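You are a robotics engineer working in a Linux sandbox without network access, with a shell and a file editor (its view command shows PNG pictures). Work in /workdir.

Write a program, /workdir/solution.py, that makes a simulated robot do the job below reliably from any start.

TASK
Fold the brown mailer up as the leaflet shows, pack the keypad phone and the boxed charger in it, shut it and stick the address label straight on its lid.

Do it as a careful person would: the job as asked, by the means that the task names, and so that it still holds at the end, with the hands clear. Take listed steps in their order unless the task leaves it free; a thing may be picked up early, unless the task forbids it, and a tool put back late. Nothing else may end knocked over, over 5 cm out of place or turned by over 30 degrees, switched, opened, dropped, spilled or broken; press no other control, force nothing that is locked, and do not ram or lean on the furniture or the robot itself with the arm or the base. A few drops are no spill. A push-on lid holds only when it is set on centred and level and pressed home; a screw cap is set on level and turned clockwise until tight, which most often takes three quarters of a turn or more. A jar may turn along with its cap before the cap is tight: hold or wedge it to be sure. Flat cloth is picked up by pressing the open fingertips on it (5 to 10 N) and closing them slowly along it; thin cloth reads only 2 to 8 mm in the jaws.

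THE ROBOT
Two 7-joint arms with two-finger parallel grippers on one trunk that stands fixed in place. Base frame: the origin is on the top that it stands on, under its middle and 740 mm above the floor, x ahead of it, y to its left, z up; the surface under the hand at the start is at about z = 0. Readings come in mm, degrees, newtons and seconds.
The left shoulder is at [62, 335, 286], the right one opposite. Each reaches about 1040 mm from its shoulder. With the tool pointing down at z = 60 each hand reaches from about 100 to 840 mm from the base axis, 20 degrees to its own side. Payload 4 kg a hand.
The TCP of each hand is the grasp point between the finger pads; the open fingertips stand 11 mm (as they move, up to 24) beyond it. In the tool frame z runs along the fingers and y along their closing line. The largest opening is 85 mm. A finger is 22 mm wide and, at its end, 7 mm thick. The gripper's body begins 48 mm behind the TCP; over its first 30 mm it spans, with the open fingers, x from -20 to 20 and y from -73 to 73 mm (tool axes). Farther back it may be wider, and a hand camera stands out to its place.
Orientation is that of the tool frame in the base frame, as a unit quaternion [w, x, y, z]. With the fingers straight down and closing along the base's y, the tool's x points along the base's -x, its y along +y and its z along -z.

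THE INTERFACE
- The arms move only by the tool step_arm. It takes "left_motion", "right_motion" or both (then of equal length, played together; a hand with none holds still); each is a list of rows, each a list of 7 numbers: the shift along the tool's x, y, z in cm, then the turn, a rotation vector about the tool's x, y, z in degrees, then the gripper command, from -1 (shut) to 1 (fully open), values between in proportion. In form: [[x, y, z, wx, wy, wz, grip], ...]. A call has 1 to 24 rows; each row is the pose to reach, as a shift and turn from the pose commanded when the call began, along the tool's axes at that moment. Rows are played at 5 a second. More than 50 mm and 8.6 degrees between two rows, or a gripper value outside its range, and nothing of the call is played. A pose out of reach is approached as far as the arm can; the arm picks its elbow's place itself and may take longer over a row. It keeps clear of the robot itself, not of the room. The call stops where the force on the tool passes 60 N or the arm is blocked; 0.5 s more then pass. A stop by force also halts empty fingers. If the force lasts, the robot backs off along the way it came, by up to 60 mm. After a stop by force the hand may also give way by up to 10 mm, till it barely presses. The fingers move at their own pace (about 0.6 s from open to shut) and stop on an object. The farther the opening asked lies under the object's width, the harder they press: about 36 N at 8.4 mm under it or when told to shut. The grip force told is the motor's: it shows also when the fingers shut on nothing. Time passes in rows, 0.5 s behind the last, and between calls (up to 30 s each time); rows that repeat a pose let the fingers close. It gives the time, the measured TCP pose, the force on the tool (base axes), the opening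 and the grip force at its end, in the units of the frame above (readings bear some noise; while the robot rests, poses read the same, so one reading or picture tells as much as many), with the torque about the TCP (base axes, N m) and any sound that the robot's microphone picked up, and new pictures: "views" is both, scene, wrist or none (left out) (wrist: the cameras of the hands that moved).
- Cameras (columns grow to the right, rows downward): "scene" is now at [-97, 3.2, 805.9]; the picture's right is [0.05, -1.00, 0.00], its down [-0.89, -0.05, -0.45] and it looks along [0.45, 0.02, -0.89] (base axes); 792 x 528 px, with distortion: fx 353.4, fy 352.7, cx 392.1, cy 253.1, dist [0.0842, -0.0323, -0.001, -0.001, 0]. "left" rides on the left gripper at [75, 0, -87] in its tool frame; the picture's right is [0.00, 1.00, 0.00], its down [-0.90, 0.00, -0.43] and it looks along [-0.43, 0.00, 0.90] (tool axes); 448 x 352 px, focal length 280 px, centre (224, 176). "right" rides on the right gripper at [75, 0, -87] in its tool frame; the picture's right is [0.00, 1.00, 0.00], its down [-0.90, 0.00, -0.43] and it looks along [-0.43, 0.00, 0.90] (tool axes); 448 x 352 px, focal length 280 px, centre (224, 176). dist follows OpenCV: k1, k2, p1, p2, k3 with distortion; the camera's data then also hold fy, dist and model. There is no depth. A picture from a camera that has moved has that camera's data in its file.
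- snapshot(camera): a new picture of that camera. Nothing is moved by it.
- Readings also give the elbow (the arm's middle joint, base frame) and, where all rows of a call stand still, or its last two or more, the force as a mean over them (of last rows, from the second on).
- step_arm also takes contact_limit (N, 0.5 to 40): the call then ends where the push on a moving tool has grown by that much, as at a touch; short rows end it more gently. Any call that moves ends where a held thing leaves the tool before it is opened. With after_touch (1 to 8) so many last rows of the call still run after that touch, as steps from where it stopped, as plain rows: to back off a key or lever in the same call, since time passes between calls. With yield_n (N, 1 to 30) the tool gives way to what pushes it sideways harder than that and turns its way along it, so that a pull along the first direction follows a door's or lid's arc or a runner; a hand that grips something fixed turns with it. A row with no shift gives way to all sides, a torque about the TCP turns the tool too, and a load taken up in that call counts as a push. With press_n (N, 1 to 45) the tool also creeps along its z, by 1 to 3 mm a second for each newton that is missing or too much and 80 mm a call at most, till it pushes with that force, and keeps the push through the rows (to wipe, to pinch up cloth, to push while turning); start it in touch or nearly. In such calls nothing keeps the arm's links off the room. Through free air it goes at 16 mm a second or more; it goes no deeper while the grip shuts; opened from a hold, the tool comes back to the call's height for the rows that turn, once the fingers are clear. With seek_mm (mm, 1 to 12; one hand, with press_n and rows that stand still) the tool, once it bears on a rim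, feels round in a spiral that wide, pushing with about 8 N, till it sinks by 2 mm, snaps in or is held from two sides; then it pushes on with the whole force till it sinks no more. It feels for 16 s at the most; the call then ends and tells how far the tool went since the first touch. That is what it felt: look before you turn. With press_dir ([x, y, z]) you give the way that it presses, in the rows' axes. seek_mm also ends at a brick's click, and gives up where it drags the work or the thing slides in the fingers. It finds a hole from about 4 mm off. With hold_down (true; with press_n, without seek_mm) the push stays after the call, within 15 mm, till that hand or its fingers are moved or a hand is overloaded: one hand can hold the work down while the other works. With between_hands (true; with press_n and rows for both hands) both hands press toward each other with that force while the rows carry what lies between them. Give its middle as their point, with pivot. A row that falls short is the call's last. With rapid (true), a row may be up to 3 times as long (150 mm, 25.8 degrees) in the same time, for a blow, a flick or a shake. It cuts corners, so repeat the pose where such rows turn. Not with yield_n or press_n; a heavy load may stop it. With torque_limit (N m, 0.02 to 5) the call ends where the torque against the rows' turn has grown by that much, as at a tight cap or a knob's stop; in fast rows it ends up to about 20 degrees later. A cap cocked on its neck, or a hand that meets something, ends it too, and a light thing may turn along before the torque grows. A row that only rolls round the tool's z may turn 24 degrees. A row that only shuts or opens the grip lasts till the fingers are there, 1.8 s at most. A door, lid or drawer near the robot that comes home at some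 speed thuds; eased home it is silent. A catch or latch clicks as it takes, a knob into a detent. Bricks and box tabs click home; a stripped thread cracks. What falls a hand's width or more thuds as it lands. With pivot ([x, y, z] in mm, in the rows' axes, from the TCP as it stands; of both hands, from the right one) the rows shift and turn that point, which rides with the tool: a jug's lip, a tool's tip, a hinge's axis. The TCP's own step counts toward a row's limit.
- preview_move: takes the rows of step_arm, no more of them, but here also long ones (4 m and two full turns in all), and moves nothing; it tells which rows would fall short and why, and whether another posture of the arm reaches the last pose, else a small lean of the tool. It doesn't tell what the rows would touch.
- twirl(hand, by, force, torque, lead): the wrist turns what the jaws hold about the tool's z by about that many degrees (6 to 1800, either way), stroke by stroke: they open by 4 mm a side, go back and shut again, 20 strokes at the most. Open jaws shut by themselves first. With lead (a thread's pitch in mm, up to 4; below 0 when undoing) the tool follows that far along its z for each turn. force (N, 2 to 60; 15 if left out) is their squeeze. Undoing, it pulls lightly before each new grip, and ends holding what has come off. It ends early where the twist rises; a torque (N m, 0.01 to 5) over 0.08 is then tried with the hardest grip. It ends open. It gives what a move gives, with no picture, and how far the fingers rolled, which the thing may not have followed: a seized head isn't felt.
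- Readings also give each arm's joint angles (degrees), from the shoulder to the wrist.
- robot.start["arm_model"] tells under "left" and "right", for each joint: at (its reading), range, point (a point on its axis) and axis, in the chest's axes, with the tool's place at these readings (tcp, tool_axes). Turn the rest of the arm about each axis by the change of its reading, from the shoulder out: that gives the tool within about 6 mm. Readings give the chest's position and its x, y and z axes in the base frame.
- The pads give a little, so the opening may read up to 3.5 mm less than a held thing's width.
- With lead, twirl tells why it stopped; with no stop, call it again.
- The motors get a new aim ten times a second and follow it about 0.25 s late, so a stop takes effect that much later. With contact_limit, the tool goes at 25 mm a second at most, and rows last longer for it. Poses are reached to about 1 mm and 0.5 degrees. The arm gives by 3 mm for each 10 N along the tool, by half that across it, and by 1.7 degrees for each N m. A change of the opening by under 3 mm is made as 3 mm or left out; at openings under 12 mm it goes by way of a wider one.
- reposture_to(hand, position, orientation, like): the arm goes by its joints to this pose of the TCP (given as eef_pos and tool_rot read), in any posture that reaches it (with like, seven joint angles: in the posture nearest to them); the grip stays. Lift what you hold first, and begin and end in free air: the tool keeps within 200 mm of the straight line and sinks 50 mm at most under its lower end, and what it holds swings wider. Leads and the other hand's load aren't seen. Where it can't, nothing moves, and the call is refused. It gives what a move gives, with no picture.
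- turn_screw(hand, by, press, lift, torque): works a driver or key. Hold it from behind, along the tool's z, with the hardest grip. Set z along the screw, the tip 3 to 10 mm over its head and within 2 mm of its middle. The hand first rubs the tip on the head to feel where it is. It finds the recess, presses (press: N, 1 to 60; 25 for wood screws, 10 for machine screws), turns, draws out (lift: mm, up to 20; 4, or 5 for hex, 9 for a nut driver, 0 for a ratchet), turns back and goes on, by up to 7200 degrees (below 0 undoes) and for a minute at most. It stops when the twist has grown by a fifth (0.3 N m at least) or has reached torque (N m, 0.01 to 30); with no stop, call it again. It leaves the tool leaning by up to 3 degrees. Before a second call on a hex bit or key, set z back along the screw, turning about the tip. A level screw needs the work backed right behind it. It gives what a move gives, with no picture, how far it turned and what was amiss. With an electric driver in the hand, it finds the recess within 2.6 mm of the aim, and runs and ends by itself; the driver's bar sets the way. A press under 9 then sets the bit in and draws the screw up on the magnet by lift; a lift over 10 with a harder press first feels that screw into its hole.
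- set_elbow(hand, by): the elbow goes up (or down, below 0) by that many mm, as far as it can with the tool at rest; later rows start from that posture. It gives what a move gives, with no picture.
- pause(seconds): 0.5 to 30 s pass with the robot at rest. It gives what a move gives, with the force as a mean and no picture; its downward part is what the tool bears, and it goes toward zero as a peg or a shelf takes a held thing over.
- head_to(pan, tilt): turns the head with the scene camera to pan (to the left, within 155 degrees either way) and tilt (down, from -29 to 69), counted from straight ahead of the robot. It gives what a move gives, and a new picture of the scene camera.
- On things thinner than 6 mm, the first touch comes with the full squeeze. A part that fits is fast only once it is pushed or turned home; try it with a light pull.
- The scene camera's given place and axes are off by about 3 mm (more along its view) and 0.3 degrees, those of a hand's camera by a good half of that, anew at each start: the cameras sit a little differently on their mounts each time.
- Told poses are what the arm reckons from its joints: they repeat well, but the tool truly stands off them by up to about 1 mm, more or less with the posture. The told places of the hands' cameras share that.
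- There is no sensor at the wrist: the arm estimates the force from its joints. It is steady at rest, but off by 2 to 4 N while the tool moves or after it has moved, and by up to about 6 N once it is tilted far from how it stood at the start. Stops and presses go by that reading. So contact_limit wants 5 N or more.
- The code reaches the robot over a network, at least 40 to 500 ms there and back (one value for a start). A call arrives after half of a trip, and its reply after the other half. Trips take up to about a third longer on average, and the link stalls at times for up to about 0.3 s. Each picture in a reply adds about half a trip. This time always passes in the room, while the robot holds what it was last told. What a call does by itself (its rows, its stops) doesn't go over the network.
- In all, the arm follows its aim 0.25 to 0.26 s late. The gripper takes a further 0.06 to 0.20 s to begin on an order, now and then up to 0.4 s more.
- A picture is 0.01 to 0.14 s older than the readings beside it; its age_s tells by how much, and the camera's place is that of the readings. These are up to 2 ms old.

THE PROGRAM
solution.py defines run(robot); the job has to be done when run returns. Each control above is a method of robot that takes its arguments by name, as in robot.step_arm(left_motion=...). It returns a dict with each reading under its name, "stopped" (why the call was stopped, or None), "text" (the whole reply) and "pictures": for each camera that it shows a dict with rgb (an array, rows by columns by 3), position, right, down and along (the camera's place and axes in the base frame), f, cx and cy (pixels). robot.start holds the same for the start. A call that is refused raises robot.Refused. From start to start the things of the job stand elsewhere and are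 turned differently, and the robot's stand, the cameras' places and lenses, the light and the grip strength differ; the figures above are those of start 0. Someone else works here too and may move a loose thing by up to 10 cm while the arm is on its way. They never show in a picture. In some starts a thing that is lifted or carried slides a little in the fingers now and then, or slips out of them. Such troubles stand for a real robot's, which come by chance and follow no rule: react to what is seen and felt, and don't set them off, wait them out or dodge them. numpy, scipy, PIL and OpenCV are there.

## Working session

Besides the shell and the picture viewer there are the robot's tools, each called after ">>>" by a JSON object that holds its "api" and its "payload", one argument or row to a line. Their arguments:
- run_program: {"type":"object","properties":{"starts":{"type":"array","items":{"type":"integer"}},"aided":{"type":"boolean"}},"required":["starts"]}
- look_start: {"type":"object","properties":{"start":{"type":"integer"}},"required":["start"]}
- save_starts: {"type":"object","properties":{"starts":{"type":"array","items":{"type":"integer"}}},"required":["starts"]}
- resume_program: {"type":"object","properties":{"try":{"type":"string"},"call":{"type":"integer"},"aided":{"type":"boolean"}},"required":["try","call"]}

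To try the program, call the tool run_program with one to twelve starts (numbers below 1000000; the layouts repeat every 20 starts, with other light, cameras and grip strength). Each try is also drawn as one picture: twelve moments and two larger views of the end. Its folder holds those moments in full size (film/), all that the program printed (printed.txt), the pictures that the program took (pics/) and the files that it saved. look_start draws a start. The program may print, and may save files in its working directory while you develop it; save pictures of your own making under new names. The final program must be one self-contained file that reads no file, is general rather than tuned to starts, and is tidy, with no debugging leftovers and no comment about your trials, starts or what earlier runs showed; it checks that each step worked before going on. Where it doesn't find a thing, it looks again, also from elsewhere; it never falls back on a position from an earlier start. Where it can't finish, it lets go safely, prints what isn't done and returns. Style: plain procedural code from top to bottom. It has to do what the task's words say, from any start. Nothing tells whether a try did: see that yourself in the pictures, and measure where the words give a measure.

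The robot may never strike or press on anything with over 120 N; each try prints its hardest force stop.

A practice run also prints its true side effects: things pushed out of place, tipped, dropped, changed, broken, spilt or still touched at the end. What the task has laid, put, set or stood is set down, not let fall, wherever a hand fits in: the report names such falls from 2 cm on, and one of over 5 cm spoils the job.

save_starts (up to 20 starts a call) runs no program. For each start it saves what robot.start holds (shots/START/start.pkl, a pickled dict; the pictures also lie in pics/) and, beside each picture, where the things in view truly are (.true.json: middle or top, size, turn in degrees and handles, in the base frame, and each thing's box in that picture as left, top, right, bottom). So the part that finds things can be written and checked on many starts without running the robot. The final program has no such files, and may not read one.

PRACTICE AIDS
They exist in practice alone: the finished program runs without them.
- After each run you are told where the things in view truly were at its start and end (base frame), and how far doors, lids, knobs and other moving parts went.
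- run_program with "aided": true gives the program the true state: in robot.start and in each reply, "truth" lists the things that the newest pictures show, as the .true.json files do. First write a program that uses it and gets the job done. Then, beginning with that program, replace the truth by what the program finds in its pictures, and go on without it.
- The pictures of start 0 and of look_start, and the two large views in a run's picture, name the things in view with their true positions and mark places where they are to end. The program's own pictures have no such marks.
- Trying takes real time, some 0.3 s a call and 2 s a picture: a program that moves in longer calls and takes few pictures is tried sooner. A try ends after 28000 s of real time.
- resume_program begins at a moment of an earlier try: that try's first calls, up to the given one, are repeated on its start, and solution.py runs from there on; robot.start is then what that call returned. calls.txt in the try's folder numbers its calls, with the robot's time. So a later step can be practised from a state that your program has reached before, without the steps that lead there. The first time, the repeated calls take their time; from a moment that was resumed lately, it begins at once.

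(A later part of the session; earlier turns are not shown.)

```bash
cd /workdir; cat dev/p4_fold.py
```

```text
# ------------------------------------------------- holding and sliding the card

FRONT, BACK = -90, 90
WALL_REST = 80
ENDS = {"front wall": (-54, -1, 63), "flap": (221.4, 1, 57.6)}
ORIGINS, SLIDES, YAWS = grid((365, 15), (195, 345), 15), grid((365, 15), (255, 420), 15), np.arange(0, 360, 10)


def box(pose):
    """A pose in the mailer's frame, in the base frame."""
    return on(state["box"], pose)


def angle(panel):
    return state["folds"].get(panel, 0)


def hand_at(side):
    return "left" if side > 0 else "right"


def half_extent(direction, R):
    """How far the shut fingertips reach out from their middle in a direction."""
    return 11 * abs(direction @ R[:, 0]) + 6 * abs(direction @ R[:, 1])


def approach(goals):
    """Bring hands to poses in the mailer's frame, and look whether it still lies where it did."""
    if len(goals) == 1:
        make_way(*[(hand, [box(pose)]) for hand, pose in goals.items()][0])
    before = state["box"]
    travel({hand: box(pose) for hand, pose in goals.items()})
    locate(*goals)
    check(np.hypot(*vec(*before[:2]) - state["box"][:2]) < 15, "the mailer has moved")


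def hold_pose(u, v, R, gap=0):
    return tips([u, v, 3 + gap + half_extent(UP, R)], R)


def hold(hand, u, v, R, newtons=35):
    """Press the card down on the table with the shut fingertips."""
    touch = box(hold_pose(u, v, R))
    give = touch[1] @ np.diag([0.25, 0.25, 0.43]) @ touch[1].T @ -UP
    move({hand: [touch, shifted(touch, give * newtons)]}, mm=12)
    missing = newtons - force(hand)[2]
    if abs(missing) > 8:
        move({hand: [shifted(aim(hand), give * np.clip(missing, -15, 25))]}, mm=6)
    check(force(hand)[2] > newtons / 2, "the holding hand found no support")


def let_go(hand):
    move({hand: [shifted(aim(hand), UP * 26)]}, mm=13)


def end_grip(name, camera=0):
    return tips([0, ENDS[name][0], 28], tool(camera))


def way_off(grip):
    """The open hand's way off an upright end that a grip is on: up, and out past the flap of an upright lid."""
    out, dodge = np.sign(grip[0][1]), 26 if state["locked"] and angle("lid") > -12 else 6
    return [opened(shifted(grip, vec(0, out * v, z)), 38) for v, z in ((3, 0), (6, 44), (dodge, 54), (dodge, 68))]


def pinch(hand, grip):
    """Come down astride an upright end and shut the fingers on it."""
    move({hand: [box(pose) for pose in way_off(grip)[::-1] + [opened(grip, 38)]]}, mm=30)
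    move({hand: [box(grip)]})
    check(1 < width(hand) < 6, "the fingers did not close on the card")


def release(hand, grip):
    move({hand: [box(grip)]})
    move({hand: [box(opened(grip, 38))]})
    move({hand: [box(pose) for pose in way_off(grip)]}, mm=30)


def outline(folds):
    """Points round the card, with the room for fingers at its front."""
    points = np.concatenate([mailer((0, 0, 0), folds)[:, 24:].reshape(-1, 3), [(0, -66, 0)]])
    points = points[np.argsort(-np.linalg.norm(points, axis=1))]
    return points[np.unique(np.round(points / 30), axis=0, return_index=True)[1]]


def cheapest_way(tolls, start, goal):
    """The cost and the spots of the cheapest way between two spots, given the tolls at every yaw and origin."""
    cells = np.arange(tolls.size).reshape(len(YAWS), -1, len(set(SLIDES[:, 0])))
    steps = np.array([step for step in product((-1, 0, 1), repeat=3) if any(step)])
    onward = np.array([np.roll(cells, step, (0, 1, 2))[:, 1:-1, 1:-1].ravel() for step in steps])
    costs = tolls.ravel()[onward] * np.linalg.norm(steps * [2, 1, 1], axis=1)[:, None]
    graph = csr_array((costs.ravel(), (np.resize(cells[:, 1:-1, 1:-1], onward.size), onward.ravel())), (tolls.size,) * 2)
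    first, last = (abs(wrap(YAWS - spot[2])).argmin() * len(SLIDES) + np.hypot(*(SLIDES[:, :2] - spot[:2]).T).argmin()
                   for spot in (start, goal))
    totals, toward = dijkstra(graph, indices=last, return_predecessors=True)
    way = [first]
    while toward[way[-1]] >= 0:
        way.append(toward[way[-1]])
    return totals[first], [(*SLIDES[cell % len(SLIDES), :2], YAWS[cell // len(SLIDES)]) for cell in way[1:-1]] + [goal]


def plan_slide(goal, points, handle):
    """The hand, its camera's side and the row of spots through which the mailer slides best to a goal."""
    def rooms(points, stances, solids):
        return np.array([room_at(SLIDES, yaw, points, stances, solids) for yaw in YAWS])

    start, options = state["box"], []
    card, things = (rooms(points, [], solids) for solids in (furniture(), loose_solids()))
    for hand, camera in product(HANDS, (0, 180)):
        poses = end_grip(handle, camera), way_off(end_grip(handle, camera))[-1]
        arm = rooms(poses[0][0][None], [{hand: poses[0]}], furniture())
        tolls = 8 + np.maximum(0, 30 - np.minimum(card, arm)) ** 2 + np.clip(20 - things, 0, 30) ** 2 / 10 + 1e5 * (arm < -15)
        cost, spots = cheapest_way(tolls, start, goal)
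        ends = min(clearance({hand: on(spot, pose)}, furniture()) for spot in (start, goal) for pose in poses)
        rolls = abs(wrap(start[2] + camera)) + abs(wrap(goal[2] + camera))
        options.append((cost + max(0, 15 - ends) ** 2 * 20 + rolls / 2, hand, camera, spots))
    return min(options)[1:]


def slide(goal, fingertips):
    """Take the mailer by an upright end and slide it to a spot, clearing the way and the place for the fingertips."""
    handle, points = "front wall" if "front wall" in state["folds"] else "flap", outline(state["folds"])
    hand, camera, spots = plan_slide(goal, points, handle)
    make_room(np.concatenate([placed(spot, points) for spot in spots] + [placed(goal, fingertips)]))
    grip = end_grip(handle, camera)
    make_way(hand, [box(grip)] + [on(spot, grip) for spot in spots])
    approach({hand: way_off(grip)[-1]})
    pinch(hand, grip)
    state["load"] = "mailer"
    move({hand: [on(spot, shifted(grip, UP)) for spot in spots]}, mm=30, degrees=4)
    state.update(box=goal, load=None)
    release(hand, grip)
    locate(hand)


def arrange(yaw, stances, other_room=lambda origins, yaw: 99):
    """Unless the mailer lies near a yaw with room for the card and the hands' stances, slide it to where it does."""
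    def room(origins, yaw):
        return np.minimum(room_at(origins, yaw, points, stances, furniture()), other_room(origins, yaw))

    points, options = outline(state["folds"]), []
    fingertips = [pose[0] for stance in stances for pose in stance.values()]
    for swerve in range(-40, 31, 10):
        fixed, things = room(ORIGINS, yaw + swerve), room_at(ORIGINS, yaw + swerve, points, stances, loose_solids())
        score = np.minimum(fixed, 30) + 0.15 * np.clip(things, -20, 25) - abs(swerve) / 5
        score -= np.linalg.norm(ORIGINS - [400, 0, 0], axis=1) / 40
        options.append((score.max(), fixed[score.argmax()], (*ORIGINS[score.argmax(), :2], yaw + swerve)))
    _, best, goal = max(options)
    swerve = wrap(state["box"][2] - yaw)
    if -45 < swerve < 35 and room(vec([*state["box"][:2], 0]), yaw + swerve) > min(15, best - 8):
        make_room(placed(state["box"], np.r_[points, fingertips]))
    else:
        slide(goal, fingertips)


# ------------------------------------------------------- the ends and the lid

def pusher(hinge, out, degrees, length, overlap, R, opening=0, y=0):
    """The pose in which a fingertip bears on the outside of a panel that stands at an angle."""
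    c, s = cos_sin(degrees)
    along, normal, finger = out * c + UP * s, out * s - UP * c, -R[:, 2]
    edge = hinge + along * length + normal * 1.5
    if finger @ normal < 0:
        across = unit(out - finger * (out @ finger))
        point = edge - finger * overlap + across * half_extent(across, R)
    else:
        point = edge - along * overlap + normal * half_extent(normal, R)
    point[2] = max(point[2], 1.5 + half_extent(UP, R))
    return tips(point, R, opening, y)


def on_edge(hinge, out, degrees, radius, R):
    """The pose in which the fingertips' inner corner is on an arc round a crease."""
    c, s = cos_sin(degrees)
    return tips(hinge * [1, 1, 0] + out * (half_extent(out, R) + radius * c) + UP * (radius * s - 2 + half_extent(UP, R)), R)


def peel(hand, hinge, out, length, R):
    """Lift a flat panel by the friction on its edge, till its crease takes a set. Tells whether the edge held."""
    def at(degrees, squeeze):
        return box(on_edge(hinge, out, degrees, length - squeeze, R))

    def push():
        return (force(hand) - slack) @ yawed(state["box"][2]) @ out

    move({hand: [shifted(at(0, -12), UP * 25), shifted(at(0, -9), UP * 4), at(0, -9)]}, mm=25)
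    slack = force(hand)
    move({hand: [at(0, -1), at(0, 8), at(0, 8)]}, mm=12)
    squeeze = 8 + np.clip((15 - push()) / 2.3, -2, 6)
    move({hand: [at(degrees, squeeze) for degrees in range(0, 51, 5)]}, mm=7)
    held = push() > 6
    move({hand: [at(50, -20)]}, mm=15)
    return held


def scoop(hand, hinge, out, length, R, last, overlap=12, dwell=6):
    """Get under a panel that is off the table, push it over to an angle and let the crease set."""
    clear = hinge + out * (length + 24)
    way = [raised(tips(clear, R), aim(hand)[0][2]), tips(clear + UP * (2 + half_extent(UP, R)), R)]
    way += [pusher(hinge, out, a, length, overlap, R) for a in [*range(10, last - 5, 15), last]]
    move({hand: [box(pose) for pose in way]})
    pause(dwell)
    move({hand: [box(pusher(hinge, out, a, length, overlap, R)) for a in np.linspace(last, last / 2, 5)[1:]]})


def plan_end(name):
    """Choose hands, places and leans for raising an end panel wherever the blank lies."""
    v, way, length = ENDS[name]
    out, options = vec(0, way, 0), []
    for u in (-62, -28, 28, 62):
        hinge = vec(u, v, 1.5)
        holds = [(u, v - 78 * way, tool(camera, 32 * cos_sin(toward)[0], -32 * way * cos_sin(toward)[1]))
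                 for toward in (20, 55, 90, 125, 160) for camera in range(0, 360, 30)]
        holding = stacked([box(hold_pose(*h)) for h in holds])
        coming = {hand: clearance({hand: (holding[0][0] + UP * 85, holding[1][0])}, furniture()) for hand in HANDS}
        for worker, camera, lean in product(HANDS, (FRONT, BACK, 0, 180), (0, 20)):
            upright, leaning = tool(camera), tool(camera, 0, lean * way)
            work = [on_edge(hinge, out, 0, length + 12, upright), on_edge(hinge, out, 50, length - 10, upright)]
            work += [pusher(hinge, out, a, length, 12, leaning) for a in (50, 141)]
            work.append(tips(hinge + out * (length + 24), leaning))
            poses = {worker: stacked(map(box, work), 1), OTHER[worker]: holding}
            room = np.minimum(clearance(poses, furniture() + loose_solids()).min(0), coming[OTHER[worker]])
            rolls = abs(wrap(camera + state["box"][2])) + np.degrees(np.arccos(holding[1][0, :, 0, 0]))
            score = np.minimum(room, 25) - rolls / 20
            options.append((score.max(), worker, hinge, upright, leaning, holds[score.argmax()]))
    return max(options, key=lambda option: option[0])


def raise_end(name):
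    """Stand up the front wall or the tuck flap, while the other hand holds the blank down."""
    if name in state["folds"]:
        return
    _, worker, hinge, upright, leaning, holding = plan_end(name)
    holder, out, length = OTHER[worker], vec(0, ENDS[name][1], 0), ENDS[name][2]
    approach({holder: hold_pose(*holding, gap=15), worker: shifted(on_edge(hinge, out, 0, length + 15, upright), UP * 45)})
    hold(holder, *holding)
    check(any(peel(worker, hinge, out, length, upright) for _ in range(3)), f"the {name} did not come up")
    state["pending"] = {name: WALL_REST}
    scoop(worker, hinge, out, length, leaning, 141)
    let_go(holder)
    move({worker: [raised(aim(worker), 120)]})
    confirm(worker)


def raise_first_end():
    if not state["folds"]:
        raise_end(max(ENDS, key=lambda name: plan_end(name)[0]))


def raise_second_end():
    """Lay the blank with its lid to the left, and raise the end that still lies flat."""
    stances = [{"left": pusher(vec(0, 54, 1.5), vec(0, 1, 0), 0, 195, 0, tool(0, 0, 25))},
               {"left": end_grip("flap"), "right": hold_pose(0, -12, tool(0))}]
    for name, (v, way, length) in ENDS.items():
        hinge, out, hand, R = vec(-28, v, 1.5), vec(0, way, 0), hand_at(way), tool(0, 0, 10 * way)
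        if name not in state["folds"]:
            stances += [{hand: pose, OTHER[hand]: hold_pose(-28, v - 78 * way, tool(-60 * way, 0, -32 * way))} for pose in (
                tips(hinge + out * (length + 24), R), pusher(hinge, out, 141, length, 12, R))]
    arrange(0, stances)
    for name in ENDS:
        raise_end(name)


def raise_lid():
    """Lift the lid by its tuck flap till the back wall's crease sets, then push it up from below."""
    def lifted(degrees):
        c, s = cos_sin(degrees)
        R = tool(0, 0, -degrees / 2.5)
        return box(tips(hinge + vec(0, c, s) * 167.4 - R[:, 2] * 26.5, R))

    if "back wall" in state["folds"]:
        return
    hinge, out, holding = vec(0, 54, 1.5), vec(0, 1, 0), (0, -12, tool(0))
    approach({"right": hold_pose(*holding, gap=15), "left": way_off(end_grip("flap"))[-1]})
    hold("right", *holding, 25)
    pinch("left", end_grip("flap"))
    move({"left": [lifted(a) for a in (10, 20, 30, 40, 40, 40, 40, 30, 18)]})
    check(width("left") > 1, "the flap slipped")
    move({"left": [opened(lifted(18), 36), shifted(opened(lifted(18), 36), UP * 50)]})
    move({"left": [box(tips([0, 262, 115], tool(0, 0, 25)))]})
    state["pending"] = {"back wall": 32}
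    scoop("left", hinge, out, 169, tool(0, 0, 25), 70, overlap=14, dwell=3)
    let_go("right")
    move({"left": [box(tips([0, 250, 170], tool(0, 0, 10)))]})
    confirm(*HANDS)


def fold_back_wall():
    """Push lid and back wall over from behind, so that they spring back to upright."""
    if angle("back wall") > 60:
        return
    holding, R, hinge, out = (185, 15, tool(FRONT, 25)), tool(FRONT, -12), vec(-25, 54, 1.5), vec(0, 1, 0)
    behind, low = pusher(hinge, out, 25, 190, 22, R), pusher(hinge, out, 134, 168, 116, R)
    over = [pusher(hinge, out, a, 168, 22, R) for a in (35, 50, 65, 80, 95, 110, 125, 135)]
    folded_over = outline({**state["folds"], "back wall": 152})
    arrange(90, [{"left": hold_pose(*holding), "right": pose} for pose in (behind, high(behind), low, over[-1])],
            lambda origins, yaw: room_at(origins, yaw, folded_over, [], furniture()))
    approach({"left": hold_pose(*holding, gap=15), "right": behind})
    hold("left", *holding, 30)
    state["pending"] = {"back wall": 89, ("back ear", 1): -19, ("back ear", -1): -19}
    move({"right": [box(pose) for pose in over + [low, shifted(low, vec(0, -9, -25))]]}, mm=25)
    pause(10)
    back = [pusher(hinge, out, a, 168, 22, R) for a in (130, 110, 95, 82, 70)]
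    move({"right": [box(pose) for pose in [low, *back, tips([hinge[0], 130, 215], R)]]}, mm=35)
    let_go("left")
    confirm(*HANDS)


# ------------------------------------------------------------------ the sides

def front_grip(side, z=28):
    """The grip on the front wall that leaves room for work on one side."""
    return tips([-32 * side, -54, z], tool(90 + 90 * side, -20 * side))


def tilted_grip(side):
    """That grip leaned so that the wall's crease is slack, and lifted so that a side comes off the table."""
    hinge = vec(-32 * side, -54, 1.5)
    relaxed = swung(front_grip(side), hinge, [1, 0, 0], 16)
    return relaxed, shifted(swung(relaxed, hinge, [0, 1, 0], -3 * side), UP * 24)


def ear_pusher(side, end, degrees, R):
    """The pose in which the fingertips bear on an ear (end: -1 front, 1 back) folded in by an angle."""
    c, s = cos_sin(WALL_REST if end > 0 else 90)
    upward, inward, outward = vec(0, end * c, s), vec(0, -end * s, c), vec(side, 0, 0)
    c, s = cos_sin(degrees)
    along, normal = outward * c + inward * s, outward * s - inward * c
    return tips(vec(94.8 * side, 54 * end, 1.5) + upward * (11 + half_extent(UP, R)) + along * 34
                + normal * (1.5 + half_extent(normal, R)), R)


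def side_view(side):
    return tips([200 * side, -12, 100], tool(FRONT, 0, 15))


def look_at_side(side):
    """Stand the working hand beside the mailer, and make sure from there that the pending fold has set."""
    fly({hand_at(side): [box(side_view(side))]})
    confirm(*HANDS)


def fold_ear(side, end):
    hand, name = hand_at(side), ("back ear" if end > 0 else "front ear", side)
    if angle(name) > 45:
        return
    R = tool(FRONT, 48 * side, -8) if end > 0 else tool(FRONT, 12 * side, 0)
    behind = 14 - 0.8 * angle(name)
    start = shifted(ear_pusher(side, end, 0, R), vec(0, behind * end, 0))
    outside = shifted(start, vec(45 * side, 0, 5))
    beside = shifted(outside, vec(0, -(61 + behind) * end, 15))
    fly({hand: [box(beside)]})
    state["pending"] = {name: 90}
    way = [outside, start] + [ear_pusher(side, end, a, R) for a in range(0, 161, 20)]
    move({hand: [box(pose) for pose in way]}, mm=25)
    pause(4)
    move({hand: [box(ear_pusher(side, end, a, R)) for a in (135, 110, 85)] + [box(beside)]}, mm=25)
    look_at_side(side)


def roller(side, rise, bend, lean, opening=0):
    """The pose in which the inner finger bears on an inner wall, bent by an angle against the risen outer wall."""
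    out, R = vec(side, 0, 0), tool(FRONT, lean * side, -16)
    hinge = vec(98.2 * side, -15, 1.5) + (out * cos_sin(rise)[0] + UP * cos_sin(rise)[1]) * 63.1
    return pusher(hinge, out, rise + bend, 67, 18, R, opening, y=opening / 2 * np.sign(R[:, 1] @ -out))


def astride(side, inner, outer, z):
    """The pose with the pads at these distances from the mailer's middle, either side of a side wall."""
    return tips([(inner + outer) / 2 * side, -8 - z / 10, z], tool(FRONT, 0, -16), outer - inner)


def raise_side(side):
    """Lift the mailer a little, put a finger under a side wall and push that up till its creases set."""
    if ("outer", side) in state["folds"]:
        return
    hand, holder, (relaxed, lifted) = hand_at(side), hand_at(-side), tilted_grip(side)
    under = tips([223 * side, -4, 7], tool(FRONT, 35 * side))
    fly({hand: [box(shifted(under, vec(35 * side, 0, z))) for z in (40, 0)]})
    move({holder: [box(pose) for pose in (front_grip(side), relaxed, lifted)]}, mm=10, degrees=5)
    check(width(holder) > 1, "the front wall slipped")
    move({hand: [box(under)]}, mm=15)
    move({holder: [box(pose) for pose in (relaxed, front_grip(side), front_grip(side, z=20))]}, mm=10, degrees=5)
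    state["pending"] = {("outer", side): 37}
    steps = (4, 20, 35), (14, 26, 35), (28, 32, 35), (42, 38, 30), (58, 42, 22)
    move({hand: [box(roller(side, *step)) for step in steps]}, mm=20)
    pause(2)
    move({hand: [box(pose) for pose in (roller(side, 40, 30, 22), tips([250 * side, 0, 100], tool(FRONT, 22 * side)))]}, mm=30)
    look_at_side(side)


def nudge_back_wall(side):
    """Push the lid's wing from behind till the back wall is nearly upright, yet the wing still clears the side wall."""
    hand, R = hand_at(side), tool(FRONT, 20 * side)
    fly({hand: [box(tips([u * side, v, 128], R)) for u, v in ((215, 60), (200, 140), (112, 140))]})
    move({hand: [box(tips([112 * side, v, 128], R)) for v in (85, 71, 71, 110)]}, mm=18)
    fly({hand: [box(tips([u * side, v, 128], R)) for u, v in ((200, 125), (215, 60))]})
    state["folds"]["back wall"] = 86


def side_folds(side, outer, top, inner):
    return {("outer", side): outer, ("top", side): top, ("inner", side): inner}


def roll_side(side):
    """Raise an outer wall over the ears and roll its inner wall down against it, till its tabs find their slots."""
    def through(*steps, mm=6):
        move({hand: [box(astride(side, *step)) for step in steps]}, mm=mm, may_stop=True)

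    hand, lift = hand_at(side), 8 if state["locked"] else 0
    if ("inner", side) in state["folds"]:
        through((74, 159, 115), (74, 159, 36), (20, 103, 50), (20, 103, 61), (45, 103, 61), mm=15)
    else:
        fly({hand: [box(tips([250 * side, -8, z], tool(FRONT, 25 * side))) for z in (110, 35)]})
        steps = (20, 15, 25), (32, 25, 25), (46, 35, 25), (60, 40, 20), (72, 42, 14, 20), (84, 44, 7, 40), (93, 48, 0, 62)
        move({hand: [box(roller(side, *step)) for step in steps]}, mm=25)
        move({hand: [box(roller(side, 93, bend, 0, 62)) for bend in (66, 82)]}, mm=10)
        through((53, 113, 60))
    state["folds"].update(side_folds(side, 50, 45, 60))
    state["pending"] = side_folds(side, 90, 82, 98)
    through((54, 104, 50), (59, 102, 39), (66, 101, 29), (72, 100, 19 - lift), (78, 100, 19 - lift / 2), (84, 100, 19))
    through((92.2, 97.2, 19))
    for _ in range(4):
        if width(hand) > 11:
            through((94.7, 94.7, 19))
            pause(1.5)
    if width(hand) < 11:
        through(*[(94.7 - aim(hand)[2] / 2, 94.7 + aim(hand)[2] / 2, z) for z in (-2, -2, 10)], mm=4)
    through((82, 108, 14))
    through((82, 108, 85), mm=30)


def lock_side(side):
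    """Roll a side wall and press on its top till its tabs click home."""
    hand, tabs_home = hand_at(side), 2 * len(state["locked"])
    if angle(("outer", side)) < 75:
        roll_side(side)
        look_at_side(side)
    for depth in (53, 47):
        if depth == 53 or state["clicks"] < tabs_home + 2:
            move({hand: [box(astride(side, 95, 95, z)) for z in (95, 73)]})
            move({hand: [box(astride(side, 95, 95, depth))]}, mm=5)
            move({hand: [box(astride(side, 95, 95, 95))]}, mm=20)
    check(state["clicks"] > tabs_home, "the side wall's tabs did not click home")
    state["locked"].append(side)
    state["folds"].update({"front wall": 90, "back wall": 88})


def wing_pusher(side, u, ahead, opening):
    """The pose in which the front finger's pad is so far ahead of the upright lid, at the height of its wings."""
    c, s = cos_sin(WALL_REST + 3)
    R = turn([1, 0, 0], WALL_REST + 3 - 90) @ tool(90 - 90 * side, 55 * side)
    return tips(vec(u * side, 54, 1.5) + vec(0, c, s) * 112 + vec(0, -s, c) * (ahead - opening / 2), R, opening)


def fold_wing(side):
    """Sweep a lid wing forward and in, and squeeze it against the lid till its crease sets."""
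    hand = hand_at(side)
    if ("wing", side) in state["folds"]:
        return
    travel({hand: box(wing_pusher(side, 175, -25, 0))})
    state["pending"] = {("wing", side): 95}
    steps = (124, -25, 0), (124, 0, 0), (122, 22, 25), (114, 38, 55), (100, 42, 72), (82, 40, 72), (68, 34, 64), (56, 24, 44)
    move({hand: [box(wing_pusher(side, *step)) for step in steps]}, mm=12)
    move({hand: [box(wing_pusher(side, 55, 11.5, 13))]}, mm=3, may_stop=True)
    pause(4)
    move({hand: [box(wing_pusher(side, *step)) for step in ((58, 26, 46), (80, 34, 56), (175, 34, 56))]}, mm=25)
    confirm(*HANDS)


def bend_lid_back(side):
    """Push the lid back by the edge of its flap, out of the way of the packing."""
    hand, R = hand_at(side), tool(90 - 90 * side, 15 * side)
    travel({hand: box(tips([170 * side, -5, 200], R))})
    state["pending"] = {"lid": -23}
    fly({hand: [box(tips([40 * side, -5, z], R)) for z in (200, 160)]})
    move({hand: [box(tips([40 * side, v, 166], R)) for v in (20, 105)]}, mm=15)
    pause(4)
    move({hand: [box(tips([40 * side, 30, z], R)) for z in (166, 220)]}, mm=25)
    confirm(*HANDS)


def fold_side(side):
    """With one hand holding the front wall, fold a side's ears, its wall and its lid wing."""
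    hand, holder = hand_at(side), hand_at(-side)
    work = [tips([u * side, v, z], tool(FRONT, lean * side)) for u, v, z, lean in (
        (258, -4, 7, 35), (175, -75, 20, 12), (173, 100, 20, 48), (175, 0, 40, 48), (200, 140, 128, 20), (250, 0, 110, 25),
        (60, -45, 20, 12), (125, -75, 20, 12))]
    work += [high(astride(side, 95, 95, 95)), astride(side, 60, 120, 100), astride(side, 90, 100, 10), roller(side, 4, 20, 35)]
    work += [wing_pusher(side, *step) for step in ((175, -25, 0), (124, -25, 0), (122, 22, 25), (56, 24, 44))]
    work += [side_view(side), high(wing_pusher(side, 175, -25, 0)), tips([40 * side, 0, 220], tool(90 - 90 * side, 15 * side))]
    held = [front_grip(side, z=20), high(way_off(front_grip(side))[-1]), tilted_grip(side)[1]]
    arrange(90, [{hand: pose} for pose in work] + [{holder: pose} for pose in held])
    approach({holder: way_off(front_grip(side))[-1], hand: side_view(side)})
    pinch(holder, front_grip(side))
    move({holder: [box(front_grip(side, z=19))]}, mm=5)
    state["folds"]["front wall"] = 90
    locate(*HANDS)
    if side not in state["locked"]:
        fold_ear(side, -1)
        fold_ear(side, 1)
        raise_side(side)
        if not state["locked"]:
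            nudge_back_wall(side)
        lock_side(side)
    fold_wing(side)
    if ("wing", -side) in state["folds"] and angle("lid") > -12:
        bend_lid_back(side)
    release(holder, front_grip(side))
```

```bash
cd /workdir; cat dev/p5_pack.py dev/p6_label.py dev/p7_run.py
```

```text
# -------------------------------------------------------------------- packing

FLIPS = {"phone": (0, 180), "charger": (0, 90, 180, 270)}
LEANS = 0, -20, 20, -35, 35


def grip_on(name, flip=0, lean=0, play=0):
    """A grip in a thing's own frame: the phone across its width near one end, the charger across its middle."""
    point, R = (vec(-30, 0, 8), tool(0)) if name == "phone" else (vec(0, 0, 10), tool(90))
    span = SIZES[name][0 if name == "charger" and flip % 180 == 0 else 1]
    return on((0, 0, flip), tips(point, turn(R[:, 1], lean) @ R, min(85, span + play)))


def hover(name, flip, lean):
    """The pose, behind a grip, from which the open hand's camera shows the thing."""
    wide = grip_on(name, flip, lean, 17)
    return shifted(wide, wide[1] @ vec(20 if name == "phone" else 0, 0, -100))


def best_grip(name, hands=("left",), flips=(0, 180), leans=(0,)):
    """The room for the best grip on a loose thing, and its hand, flip and lean."""
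    top = mailer((0, 0, 0), state["folds"])[..., 2].max()
    solids = furniture() + loose_solids(but=name)
    solids.append(block((*placed(state["box"], [0, 30, 0])[:2], state["box"][2]), (200, 180, top)))
    options, bias = [], np.clip(4 + state[name][1] / 25, -10, 10)
    for hand, flip, lean in product(hands, flips, leans):
        pose, above = on(state[name], grip_on(name, flip, lean)), on(state[name], hover(name, flip, lean))
        room = clearance({hand: stacked([pose, high(pose), above, high(above)])}, solids).min()
        room -= 25 * state["unreached"].count((hand, flip))
        score = min(3 * room, room, 20) - abs(lean) / 5 - abs(wrap(azimuth(pose) - 45)) / 25 + HANDS[hand] * bias
        options.append((score, room, hand, flip, lean))
    return max(options)[1:]


def find_loose(name):
    if name not in state:
        seek(name, placed(state["mat"], [-140, 300, 0]))


def pick(name, hand, flip, lean):
    """Look at a thing from close above, grip it and lift it."""
    wide, snug = grip_on(name, flip, lean, 17), grip_on(name, flip, lean)
    state["unreached"].append((hand, flip))
    make_way(hand, [on(state[name], wide)])
    travel({hand: on(state[name], hover(name, flip, lean))})
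    state["unreached"].clear()
    before = state.pop(name)
    spot = find(name, look(hand), before, (30, 30))
    check(spot, f"the {name} is not where it was")
    spot = (*spot[:2], before[2] + wrap(spot[2] - before[2], 180))
    check(abs(spot[2] - before[2]) < 25, f"the {name} has turned")
    move({hand: [on(spot, shifted(wide, -wide[1][:, 2] * 40))]}, mm=30)
    move({hand: [on(spot, wide)]}, mm=8, contact_limit=12)
    grip = opened(on(spot, snug), snug[2] - 7)
    move({hand: [grip]})
    check(abs(width(hand) - snug[2]) < 4, f"the fingers did not close on the {name}")
    state.update(load=name, source=(hand, grip))
    move({hand: [shifted(grip, UP * 30)]}, mm=15)


def still_gripped():
    hand, grip = state["source"]
    return width(hand) > grip[2] + 3


def set_down(hand, way, play):
    """Lower what a hand carries along a way till it touches, and open the fingers by some play."""
    check(still_gripped(), f"the {state['load']} slipped")
    move({hand: [opened(pose, aim(hand)[2]) for pose in (*way[:-1], shifted(way[-1], -UP))]},
         mm=8, contact_limit=8, may_stop=True)
    check(aim(hand)[0][2] < way[-1][0][2] + 9, f"the {state['load']} met something on its way down")
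    state["load"] = None
    move({hand: [opened(aim(hand), min(85, width(hand) + play))]})


def put(hand, grip):
    """Stand what a hand carries on the table."""
    travel({hand: opened(shifted(grip, UP * 25), aim(hand)[2])})
    set_down(hand, [grip], 14)
    move({hand: [raised(aim(hand), 100)]}, mm=25)


def gap_to(points, origins, yaw, name):
    """How far a thing at each of many origins would lie from the nearest of some points."""
    offsets = (points @ yawed(yaw) - (origins @ yawed(yaw))[:, None])[..., :2]
    return (abs(offsets) - vec(*SIZES[name][:2]) / 2).max(2).min(1)


def park(name, keep_clear):
    """Move a loose thing clear of some points, if possible to where it can stay till the left hand takes it."""
    _, hand, flip, lean = best_grip(name, HANDS, FLIPS[name], LEANS)
    grip, origins, options = grip_on(name, flip, lean), grid((370, 200), (220, 440), 20), []
    origins = origins[within(state["mat"], origins)[:, 0] > -380]
    solids, footprint = furniture() + loose_solids(but=name), grid((0, 0), (56, 42), 14)
    keep_clear = np.unique(np.round(keep_clear[:, :2] / 10), axis=0) @ np.eye(2, 3) * 10
    workplace = keep_clear if len(state["locked"]) == 2 else placed((410, 45, 90), outline({}))
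    for yaw in range(0, 360, 30):
        room = room_at(origins, yaw, footprint, [{hand: grip}, {hand: high(grip)}], solids)
        later = [room_at(origins, yaw, footprint, [{"left": grip_on(name, way)}], solids) for way in (0, 180)]
        gap = gap_to(keep_clear, origins, yaw, name)
        score = 20 * np.minimum(room - 4, 0) + 8 * np.minimum(gap - 25, 0)
        score += np.minimum(room, 25) + 1.5 * np.clip(np.max(later, axis=0), -15, 25)
        score += np.minimum(np.minimum(gap, gap_to(workplace, origins, yaw, name)), 65) + np.minimum(origins[:, 1], 500) / 20
        score -= np.linalg.norm(origins[:, :2] - state[name][:2], axis=1) / 60 + abs(wrap(yaw - state[name][2])) / 40
        options.append((score.max(), (*origins[score.argmax(), :2], yaw)))
    spot = max(options)[1]
    pick(name, hand, flip, lean)
    make_way(hand, [on(spot, grip)])
    put(hand, on(spot, grip))
    state[name] = spot


def make_room(points):
    """Put the phone and the charger aside where they lie near any of these points."""
    for name in SIZES:
        if name not in state["packed"]:
            find_loose(name)
            if distance(points * [1, 1, 0], [block(state[name], SIZES[name])]).min() < 15:
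                park(name, points)


def lies_inside(name):
    """Whether a thing was last seen flat within the mailer's walls."""
    a, b = SIZES[name][0] / 2, SIZES[name][1] / 2
    corners = within(state["box"], placed(state[name], [(*corner, 0) for corner in oblong(-a, a, -b, b)]))
    return (abs(corners[:, :2]) < (95, 58)).all()


def fetch(name):
    """Take a thing in the left hand, from above."""
    if best_grip(name)[0] < 3:
        park(name, placed(state["box"], grid((0, 30), (150, 150), 30)))
    make_way("left", [box(grip_on("phone")), box(grip_on("charger", 180))])
    pick(name, *best_grip(name)[1:])


def look_inside(name):
    spot = find({"phone": "packed phone"}.get(name, name), look("left"), state["box"], (48, 48))
    check(spot, f"the {name} does not show in the mailer")
    state[name] = spot
    check(lies_inside(name), f"the {name} is not inside the mailer")


def pack_phone():
    """Lay the phone in the mailer and push it against the back wall."""
    find_loose("phone")
    if not lies_inside("phone"):
        fetch("phone")
        down = opened(swung(shifted(grip_on("phone"), vec(0, 1, 3.5)), vec(56, 0, 3), [0, 1, 0], 8), aim("left")[2])
        funnel = [shifted(raised(down, 130), vec(0, v, z)) for v, z in ((-38, -10), (-22, -32), (0, -48))]
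        approach({"left": shifted(funnel[0], vec(150, 0, 10))})
        move({"left": [box(pose) for pose in funnel]})
        set_down("left", [box(down)], 5)
        move({"left": [box(opened(pose, 52)) for pose in funnel[::-1]]}, mm=20)
    state.pop("phone", None)
    travel({"left": box(tips([0, -37, 110], tool(FRONT)))})
    look_inside("phone")
    u, v, _ = within(state["box"], [*state["phone"][:2], 0])
    if v < 24:
        move({"left": [box(tips([u, -37, z], tool(FRONT, 0, 11))) for z in (75, 9)]}, mm=15)
        move({"left": [box(tips([u, -3.5, 9], tool(FRONT)))]}, mm=6)
        move({"left": [box(tips([u, v, z], tool(FRONT))) for v, z in ((-15, 12), (-15, 80), (-37, 110))]}, mm=25)
        look_inside("phone")
    check(within(state["box"], [*state["phone"][:2], 0])[1] > 21, "the phone leaves no room for the charger")
    state["packed"].append("phone")


def pack_charger():
    """Lay the charger in the mailer, in front of the phone."""
    find_loose("charger")
    if not lies_inside("charger"):
        fetch("charger")
        down = opened(shifted(grip_on("charger", 180), vec(0, -22.5, 3.5)), aim("left")[2])
        way = [shifted(down, vec(0, v, z)) for v, z in ((2, 96), (2, 66), (2, 48), (-4, 26), (-4, 11), (0, 3), (0, 0))]
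        approach({"left": shifted(way[0], vec(150, -15, 0))})
        move({"left": [box(pose) for pose in way[:2]]})
        set_down("left", [box(pose) for pose in way[2:]], 9)
        move({"left": [raised(aim("left"), 130)]}, mm=20)
        look_inside("charger")
    state["packed"].append("charger")


# ------------------------------------------------------------------- shutting

def closer(lid, flap, lean, behind=35, opening=None):
    """The pose with one fingertip on the lid, so far behind its front edge, and the other on the tuck flap.

    lid is the lid's angle from upright and flap the tuck flap's angle against it."""
    (c, s), (cf, sf), R = cos_sin(lid), cos_sin(lid + flap), tool(0, 0, -lean)
    corner = vec(-25, 54, 64.6) + vec(0, -s, c) * 104.4
    on_lid = corner - vec(0, -s, c) * behind + vec(0, c, s) * 1.5
    forward = R[:, 1] * -np.sign(R[1, 1])
    if opening is None:
        opening = ((corner - on_lid) @ vec(0, cf, sf) + 1.5) / (forward @ vec(0, cf, sf))
    return tips(on_lid + forward * opening / 2, R, opening)


RIM_HOLD = tips([99.7, -5, 66], tool(FRONT, 35))
BEHIND_LID = shifted(closer(-28, 82, -22, 22, 85), vec(0, 12, 0))


def arrange_for_packing():
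    """Bring the mailer to where it can be packed, shut and labelled."""
    def label_room(origins, yaw):
        return np.max([lay[0] for lay in label_lays(origins, yaw, picks)], axis=0) + max(0, 30 - picks[0][0])

    picks = label_picks()
    stances = [{"left": pose} for pose in (grip_on("phone"), high(grip_on("phone")), tips([150, -37, 110], tool(FRONT)))]
    stances += [{"left": RIM_HOLD, "right": pose}
                for pose in (BEHIND_LID, high(BEHIND_LID), closer(43, 82, -32, 50), closer(77, 117, 24, 50))]
    arrange(90, stances, label_room)


def tuck_lid():
    """Bring the lid down with one finger, while the other bends the tuck flap in behind the front wall."""
    way = [closer(lid, 82, lean, behind, 85) for lid, lean, behind in
           ((-15, -22, 25), (0, -22, 30), (15, -24, 37), (30, -27, 44), (43, -32, 50))]
    move({"right": [box(pose) for pose in [BEHIND_LID, *way, closer(43, 82, -32, 50, 65)]]}, mm=15)
    for flap, lean in ((82, -17), (100, -12), (117, -8)):
        move({"right": [box(closer(43, flap, lean, 50))]}, mm=10, degrees=4)
    for lid, lean in ((56, 5), (68, 16), (77, 24)):
        move({"right": [box(closer(lid, 117, lean, 50))]}, mm=5)
    for lid, lean, behind, opening in ((79, 12, 50, 60), (81, 0, 48, 64), (86, -10, 40, 55), (92, -10, 25, 40)):
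        move({"right": [box(closer(lid, 90, lean, behind, opening))]}, mm=6)
    move({"right": [shifted(aim("right"), -UP * 8)]}, mm=3)
    move({"right": [box(tips([-25, -42, 125], tool(0)))]}, mm=20)


def check_shut(views):
    """Make sure that the pictures show no card where a raised lid or an untucked flap would be."""
    home, *ajar = (mailer(state["box"], {**state["folds"], "lid": lid, "flap": flap}) for lid, flap in ((90, 89), (76, 89), (85, 45)))
    check(max(brown_vote(views, shape, home) for shape in ajar) < 0.1, "the lid stands ajar")


def shut():
    """Tuck the lid in and press it home till it stays."""
    approach({"left": shifted(RIM_HOLD, vec(12, 0, 20)), "right": shifted(BEHIND_LID, vec(0, 20, 70))})
    move({"left": [box(RIM_HOLD), box(shifted(RIM_HOLD, vec(-3, 0, -12)))]}, mm=6)
    if angle("lid") < 70:
        tuck_lid()
    state["pending"] = {"lid": 90, "flap": 89}
    move({"right": [box(tips([-25, -42, z], tool(0))) for z in (125, 100)]})
    move({"right": [box(tips([-25, -42, z], tool(0))) for z in (62, 50)]}, mm=4)
    pause(16)
    move({"right": [box(tips([-25, -42, 130], tool(0)))]}, mm=15)
    move({"left": [box(shifted(RIM_HOLD, vec(50, 0, 40)))]}, mm=20)
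    check_shut(confirm(*HANDS))


# ------------------------------------------------------------------ the label

LABEL_PLACE = 8


def corner_grip(style, lean, height, rise=0, back=0, deeper=0, opening=0):
    """A pose, in the label's frame, for the pinch on a corner of its free edge.

    The corner is bent up so that the hand leans by lean; the rest of the label rises by rise from its far edge.
    The under finger stands back from the corner by back, and deeper along it."""
    corner, camera, skew = style
    R = turn([1, 0, 0], lean) @ turn([0, 1, 0], skew * corner) @ tool(camera)
    (c, s), (cr, sr), slant = cos_sin(lean), cos_sin(rise), cos_sin(skew)[1]
    bend = vec(corner * (40 - 10 * slant), 46 - 61.3 * cr, height + 61.3 * sr)
    return tips(bend + vec(0, -s, c) * (8 + 11 * slant - deeper) + vec(0, c, s) * (opening / 2 - back), R, opening)


def scoop_corner(style, lean):
    """The way down in front of the label's free edge and up under its corner."""
    deeper = max(0, 20 - 30.7 * cos_sin(lean)[1])
    steps = (40, -35, 56), (40, deeper, 56), (26, deeper, 44), (16, deeper / 4, 28), (6, 0, 13), (0, 0, 0)
    return [on(state["label"], corner_grip(style, lean, FEEDER_TOP, 0, *step)) for step in steps]


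def unstick(style, laying, height):
    """The way in which the upper finger comes to hold the laid label down, and the under finger leaves its glue."""
    steps = (laying, 0, 0, 24), (15, 0, 0, 24), (4, 0, 0, 24), (-15, 0, 0, 24), (-15, -6, 0, 24), (-15, -6, 46, 70)
    return [corner_grip(style, lean, height + z, 0, back, 0, opening) for lean, z, back, opening in steps]


def label_picks():
    """The hands, styles and leans in which the label is best taken from its feeder, each with its score."""
    def score(lean):
        way = scoop_corner(style, lean)
        room = clearance({hand: stacked(way + [raised(way[0], 200)])}, furniture(feeder=False)).min()
        return min(room, 40) - abs(lean - 35) / 5

    picks = []
    for hand, *style in product(HANDS, (-1, 1), (0, 180), (0, 15, 30, 45, 60)):
        lean = max((25, 35, 45, 55), key=score)
        picks.append((score(lean) - style[2] / 10, hand, style, lean))
    return sorted(picks, reverse=True)[:8]


def label_lays(origins, yaw, picks):
    """Every way of taking and laying the label, with its score for a mailer at each of many origins."""
    lays = []
    for (score, hand, style, lean), flip, laying in product(picks, (0, 180), (20, 30)):
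        poses = [corner_grip(style, laying, LID_TOP + 45, 90 - laying), *unstick(style, laying, LID_TOP)[::2]]
        room = room_at(origins, yaw, vec([0, 0, 0]), [{hand: on((LABEL_PLACE, 0, flip), pose)} for pose in poses], furniture())
        lays.append((np.minimum(score, room) + (score + np.minimum(room, 40) + laying / 2 - 60) / 10, hand, style, lean, flip, laying))
    return lays


def look_at_label(views):
    spot = find("label", views, state["label"], (30, 30))
    if spot is None or abs(wrap(spot[2] - state["label"][2])) > 20:
        seek("label", state["label"])
        raise Trouble("the label was not where it had been")
    state["label"] = spot


def peel_label(hand, style, lean):
    """Pinch a corner of the label and roll it about its far side till the feeder lets go of it."""
    above = perch(hand, state["label"][:2])
    make_way(hand, [above, *scoop_corner(style, lean)])
    travel({hand: above})
    look_at_label(look(hand))
    way = scoop_corner(style, lean)
    travel({hand: way[0]})
    move({hand: way[1:-1]}, mm=6)
    move({hand: way[-1:]})
    check(width(hand) > 0.1, "the fingers did not close on the label")
    slack, far_edge = force(hand), placed(state["label"], [-55 * style[0], 0, FEEDER_TOP])
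    axis = yawed(state["label"][2]) @ vec(0, -style[0], 0)
    for degrees in (1.5, 3, 4.5, 6, 9):
        move({hand: [swung(way[-1], far_edge, axis, degrees)]}, mm=3)
    check(np.linalg.norm(force(hand) - slack) < 9, "the feeder did not let go of the label")
    state.update(load="label", source=(hand, way[-1]))
    move({hand: [shifted(way[-1], UP * 45), raised(way[-1], 200)]}, mm=25)


def lowered(spot, height, share=0):
    """The pose that holds the label with its far edge on a top, and the rest of it risen by a share of the most."""
    _, style, _, _, laying = state["lay"]
    return on(spot, corner_grip(style, laying, height, share * (90 - laying)))


def let_down(spot, height):
    """Let the hanging label down on a top, from its far edge to the pinched corner, and take the fingers off it."""
    (hand, style, _, _, laying), state["load"] = state["lay"], None
    move({hand: [lowered(spot, height + 10, 1)]})
    move({hand: [lowered(spot, height, share) for share in np.linspace(1, 0, 8)] + [lowered(spot, height - 2.5)]}, mm=6)
    way = [on(spot, pose) for pose in unstick(style, laying, height)]
    move({hand: way[:-1]}, mm=4)
    move({hand: way[-1:]}, mm=3)
    move({hand: [shifted(way[-1], UP * 50)]}, mm=10)


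def lay_label():
    """Take the label from its feeder and lay it on the lid."""
    def target():
        return (*placed(state["box"], [LABEL_PLACE, 0, 0])[:2], state["box"][2] + state["lay"][3])

    if state["load"] != "label":
        lays = label_lays(vec([*state["box"][:2], 0]), state["box"][2], label_picks())
        state["lay"] = max(lays, key=lambda lay: lay[0])[1:]
        peel_label(*state["lay"][:3])
    hand = state["lay"][0]
    make_way(hand, [lowered(target(), LID_TOP)])
    travel({hand: lowered(target(), LID_TOP + 30, 1)})
    locate(*HANDS)
    check(width(hand) > 0.1, "the label slipped")
    let_down(target(), LID_TOP)


def press_label():
    """Press the label down at nine points, and see that it lies straight and wholly on the lid."""
    def seen():
        travel({hand: box(tips([LABEL_PLACE, 0, 150], R))})
        views = look(hand, "scene")
        fit_mailer(views)
        check_shut(views)
        spot = find("stuck label", views[:1], state["box"], (40, 40))
        check(spot, "the label does not show on the lid")
        return (*within(state["box"], [*spot[:2], 0])[:2], wrap(spot[2] - state["box"][2], 180))

    hand, R = max(product(HANDS, map(tool, (FRONT, 0, 180))), key=lambda option: min(
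        30, clearance({option[0]: stacked([box(tips([u, v, 70], option[1])) for u in (-40, 50) for v in (-35, 35)])},
                      furniture()).min()) + 5 * (option[0] == state["lay"][0]) + 5 * box(tips(UP, option[1]))[1][0, 0])
    make_way(hand, [box(tips([LABEL_PLACE, 0, 70], R))])
    spot = seen()
    for point in placed(spot, grid((0, 0), (37, 37), 37) * [1, 0.83, 0]):
        heights = 100, LID_TOP + 6, LID_TOP + point[1] / 24 - 6, LID_TOP + point[1] / 24 - 6, 100
        move({hand: [box(tips(point + UP * z, R)) for z in heights]}, mm=15)
    u, v, yaw = seen()
    state["labelled"] = abs(yaw) < 5 and abs(u) < 30 and abs(v) < 8


# -------------------------------------------------------------------- the job

def wake(robot):
    state.clear()
    state.update(robot=robot, reading=robot.start, folds={}, pending={}, locked=[], packed=[], unreached=[], load=None,
                 clicks=0, labelled=False)
    state["aim"] = {hand: (*measured(hand), min(85, width(hand))) for hand in HANDS}
    state["grey"] = {camera: white_balance(picture) for camera, picture in robot.start["pictures"].items()}
    state["mount"] = {camera: np.zeros(3) for camera in state["grey"]}
    for hand in HANDS:
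        aim_camera(hand, robot.start["pictures"][hand])


def survey():
    """Find the walls from the mat, then the blank, the label, the phone and the charger."""
    if "walls" not in state:
        rooms = {mat: clearance(state["aim"], walls(mat), joints=False) for mat in find_mat(look(*HANDS, "scene"))}
        state["walls"] = [wall for mat, room in rooms.items() if room >= min(-20, max(rooms.values())) for wall in walls(mat)]
    rest()
    mats = find_mat(seek_mailer((350, 50, 0), 180))
    seek("label", vec(*mats[0]) + [-130, -300, 0])
    state["mat"] = min(mats, key=lambda mat: within(mat, [*state["label"][:2], 0])[1])
    state["walls"] = walls(state["mat"])
    for name in SIZES:
        find_loose(name)


def withdraw():
    """Put back what is carried, open the fingers and draw them back. Only the label is kept in the hand."""
    if state["load"] in SIZES and still_gripped():
        put(*state["source"])
    keeper = state["lay"][0] if state["load"] == "label" else None
    if keeper is None or width(keeper) < 0.1:
        keeper = state["load"] = None
    for hand in sorted(HANDS, key=lambda hand: np.linalg.norm(force(hand))):
        if hand != keeper and high(aim(hand))[0][2] > aim(hand)[0][2] + 1:
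            move({hand: [opened(aim(hand), min(85, width(hand) + 14) if width(hand) > 0.1 else 0)]}, may_stop=True)
            way = [shifted(aim(hand), -aim(hand)[1][:, 2] * 75)]
            if state["locked"] and within(state["box"], way[0][0])[1] < 0:
                way.append(shifted(way[0], yawed(state["box"][2]) @ vec(0, -25, 0)))
            move({hand: way}, mm=20, may_stop=True)


def recover():
    """After a trouble: let go, and find the mailer afresh from above."""
    withdraw()
    if "mat" in state:
        rest()
        try:
            locate(*HANDS)
        except Trouble:
            seek_mailer(state["box"], 60)


def give_up():
    """Let go of everything; a label that is still in the hand goes back on its feeder."""
    try:
        withdraw()
        if state["load"] == "label":
            travel({state["lay"][0]: lowered(state["label"], FEEDER_TOP + 30, 1)})
            let_down(state["label"], FEEDER_TOP)
    except Trouble as trouble:
        print(f"The hands could not be cleared: {trouble}.")


def attempt(step):
    for tried in range(TRIES):
        try:
            if tried:
                recover()
            return step()
        except Trouble as trouble:
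            if tried == TRIES - 1:
                raise
            print(f"Trying again: {trouble}")


TRIES = 5
STEPS = [("finding the things", survey), ("raising one end", raise_first_end), ("raising the other end", raise_second_end),
         ("raising the lid", raise_lid), ("folding the back wall", fold_back_wall),
         ("folding one side", lambda: fold_side(-1)), ("folding the other side", lambda: fold_side(1)),
         ("placing the mailer", arrange_for_packing), ("packing the phone", pack_phone),
         ("packing the charger", pack_charger), ("shutting the lid", shut),
         ("laying the label", lay_label), ("pressing the label", press_label), ("clearing the hands", rest)]


def run(robot):
    wake(robot)
    for number, (_, step) in enumerate(STEPS):
        try:
            attempt(step)
        except Trouble as trouble:
            print(f"Stopped: {trouble}. Not done: {', '.join(name for name, _ in STEPS[number:])}.")
            give_up()
            return
    print("Done." if state["labelled"] else "Not done: the label is on the lid, but not straight within its edges.")
```

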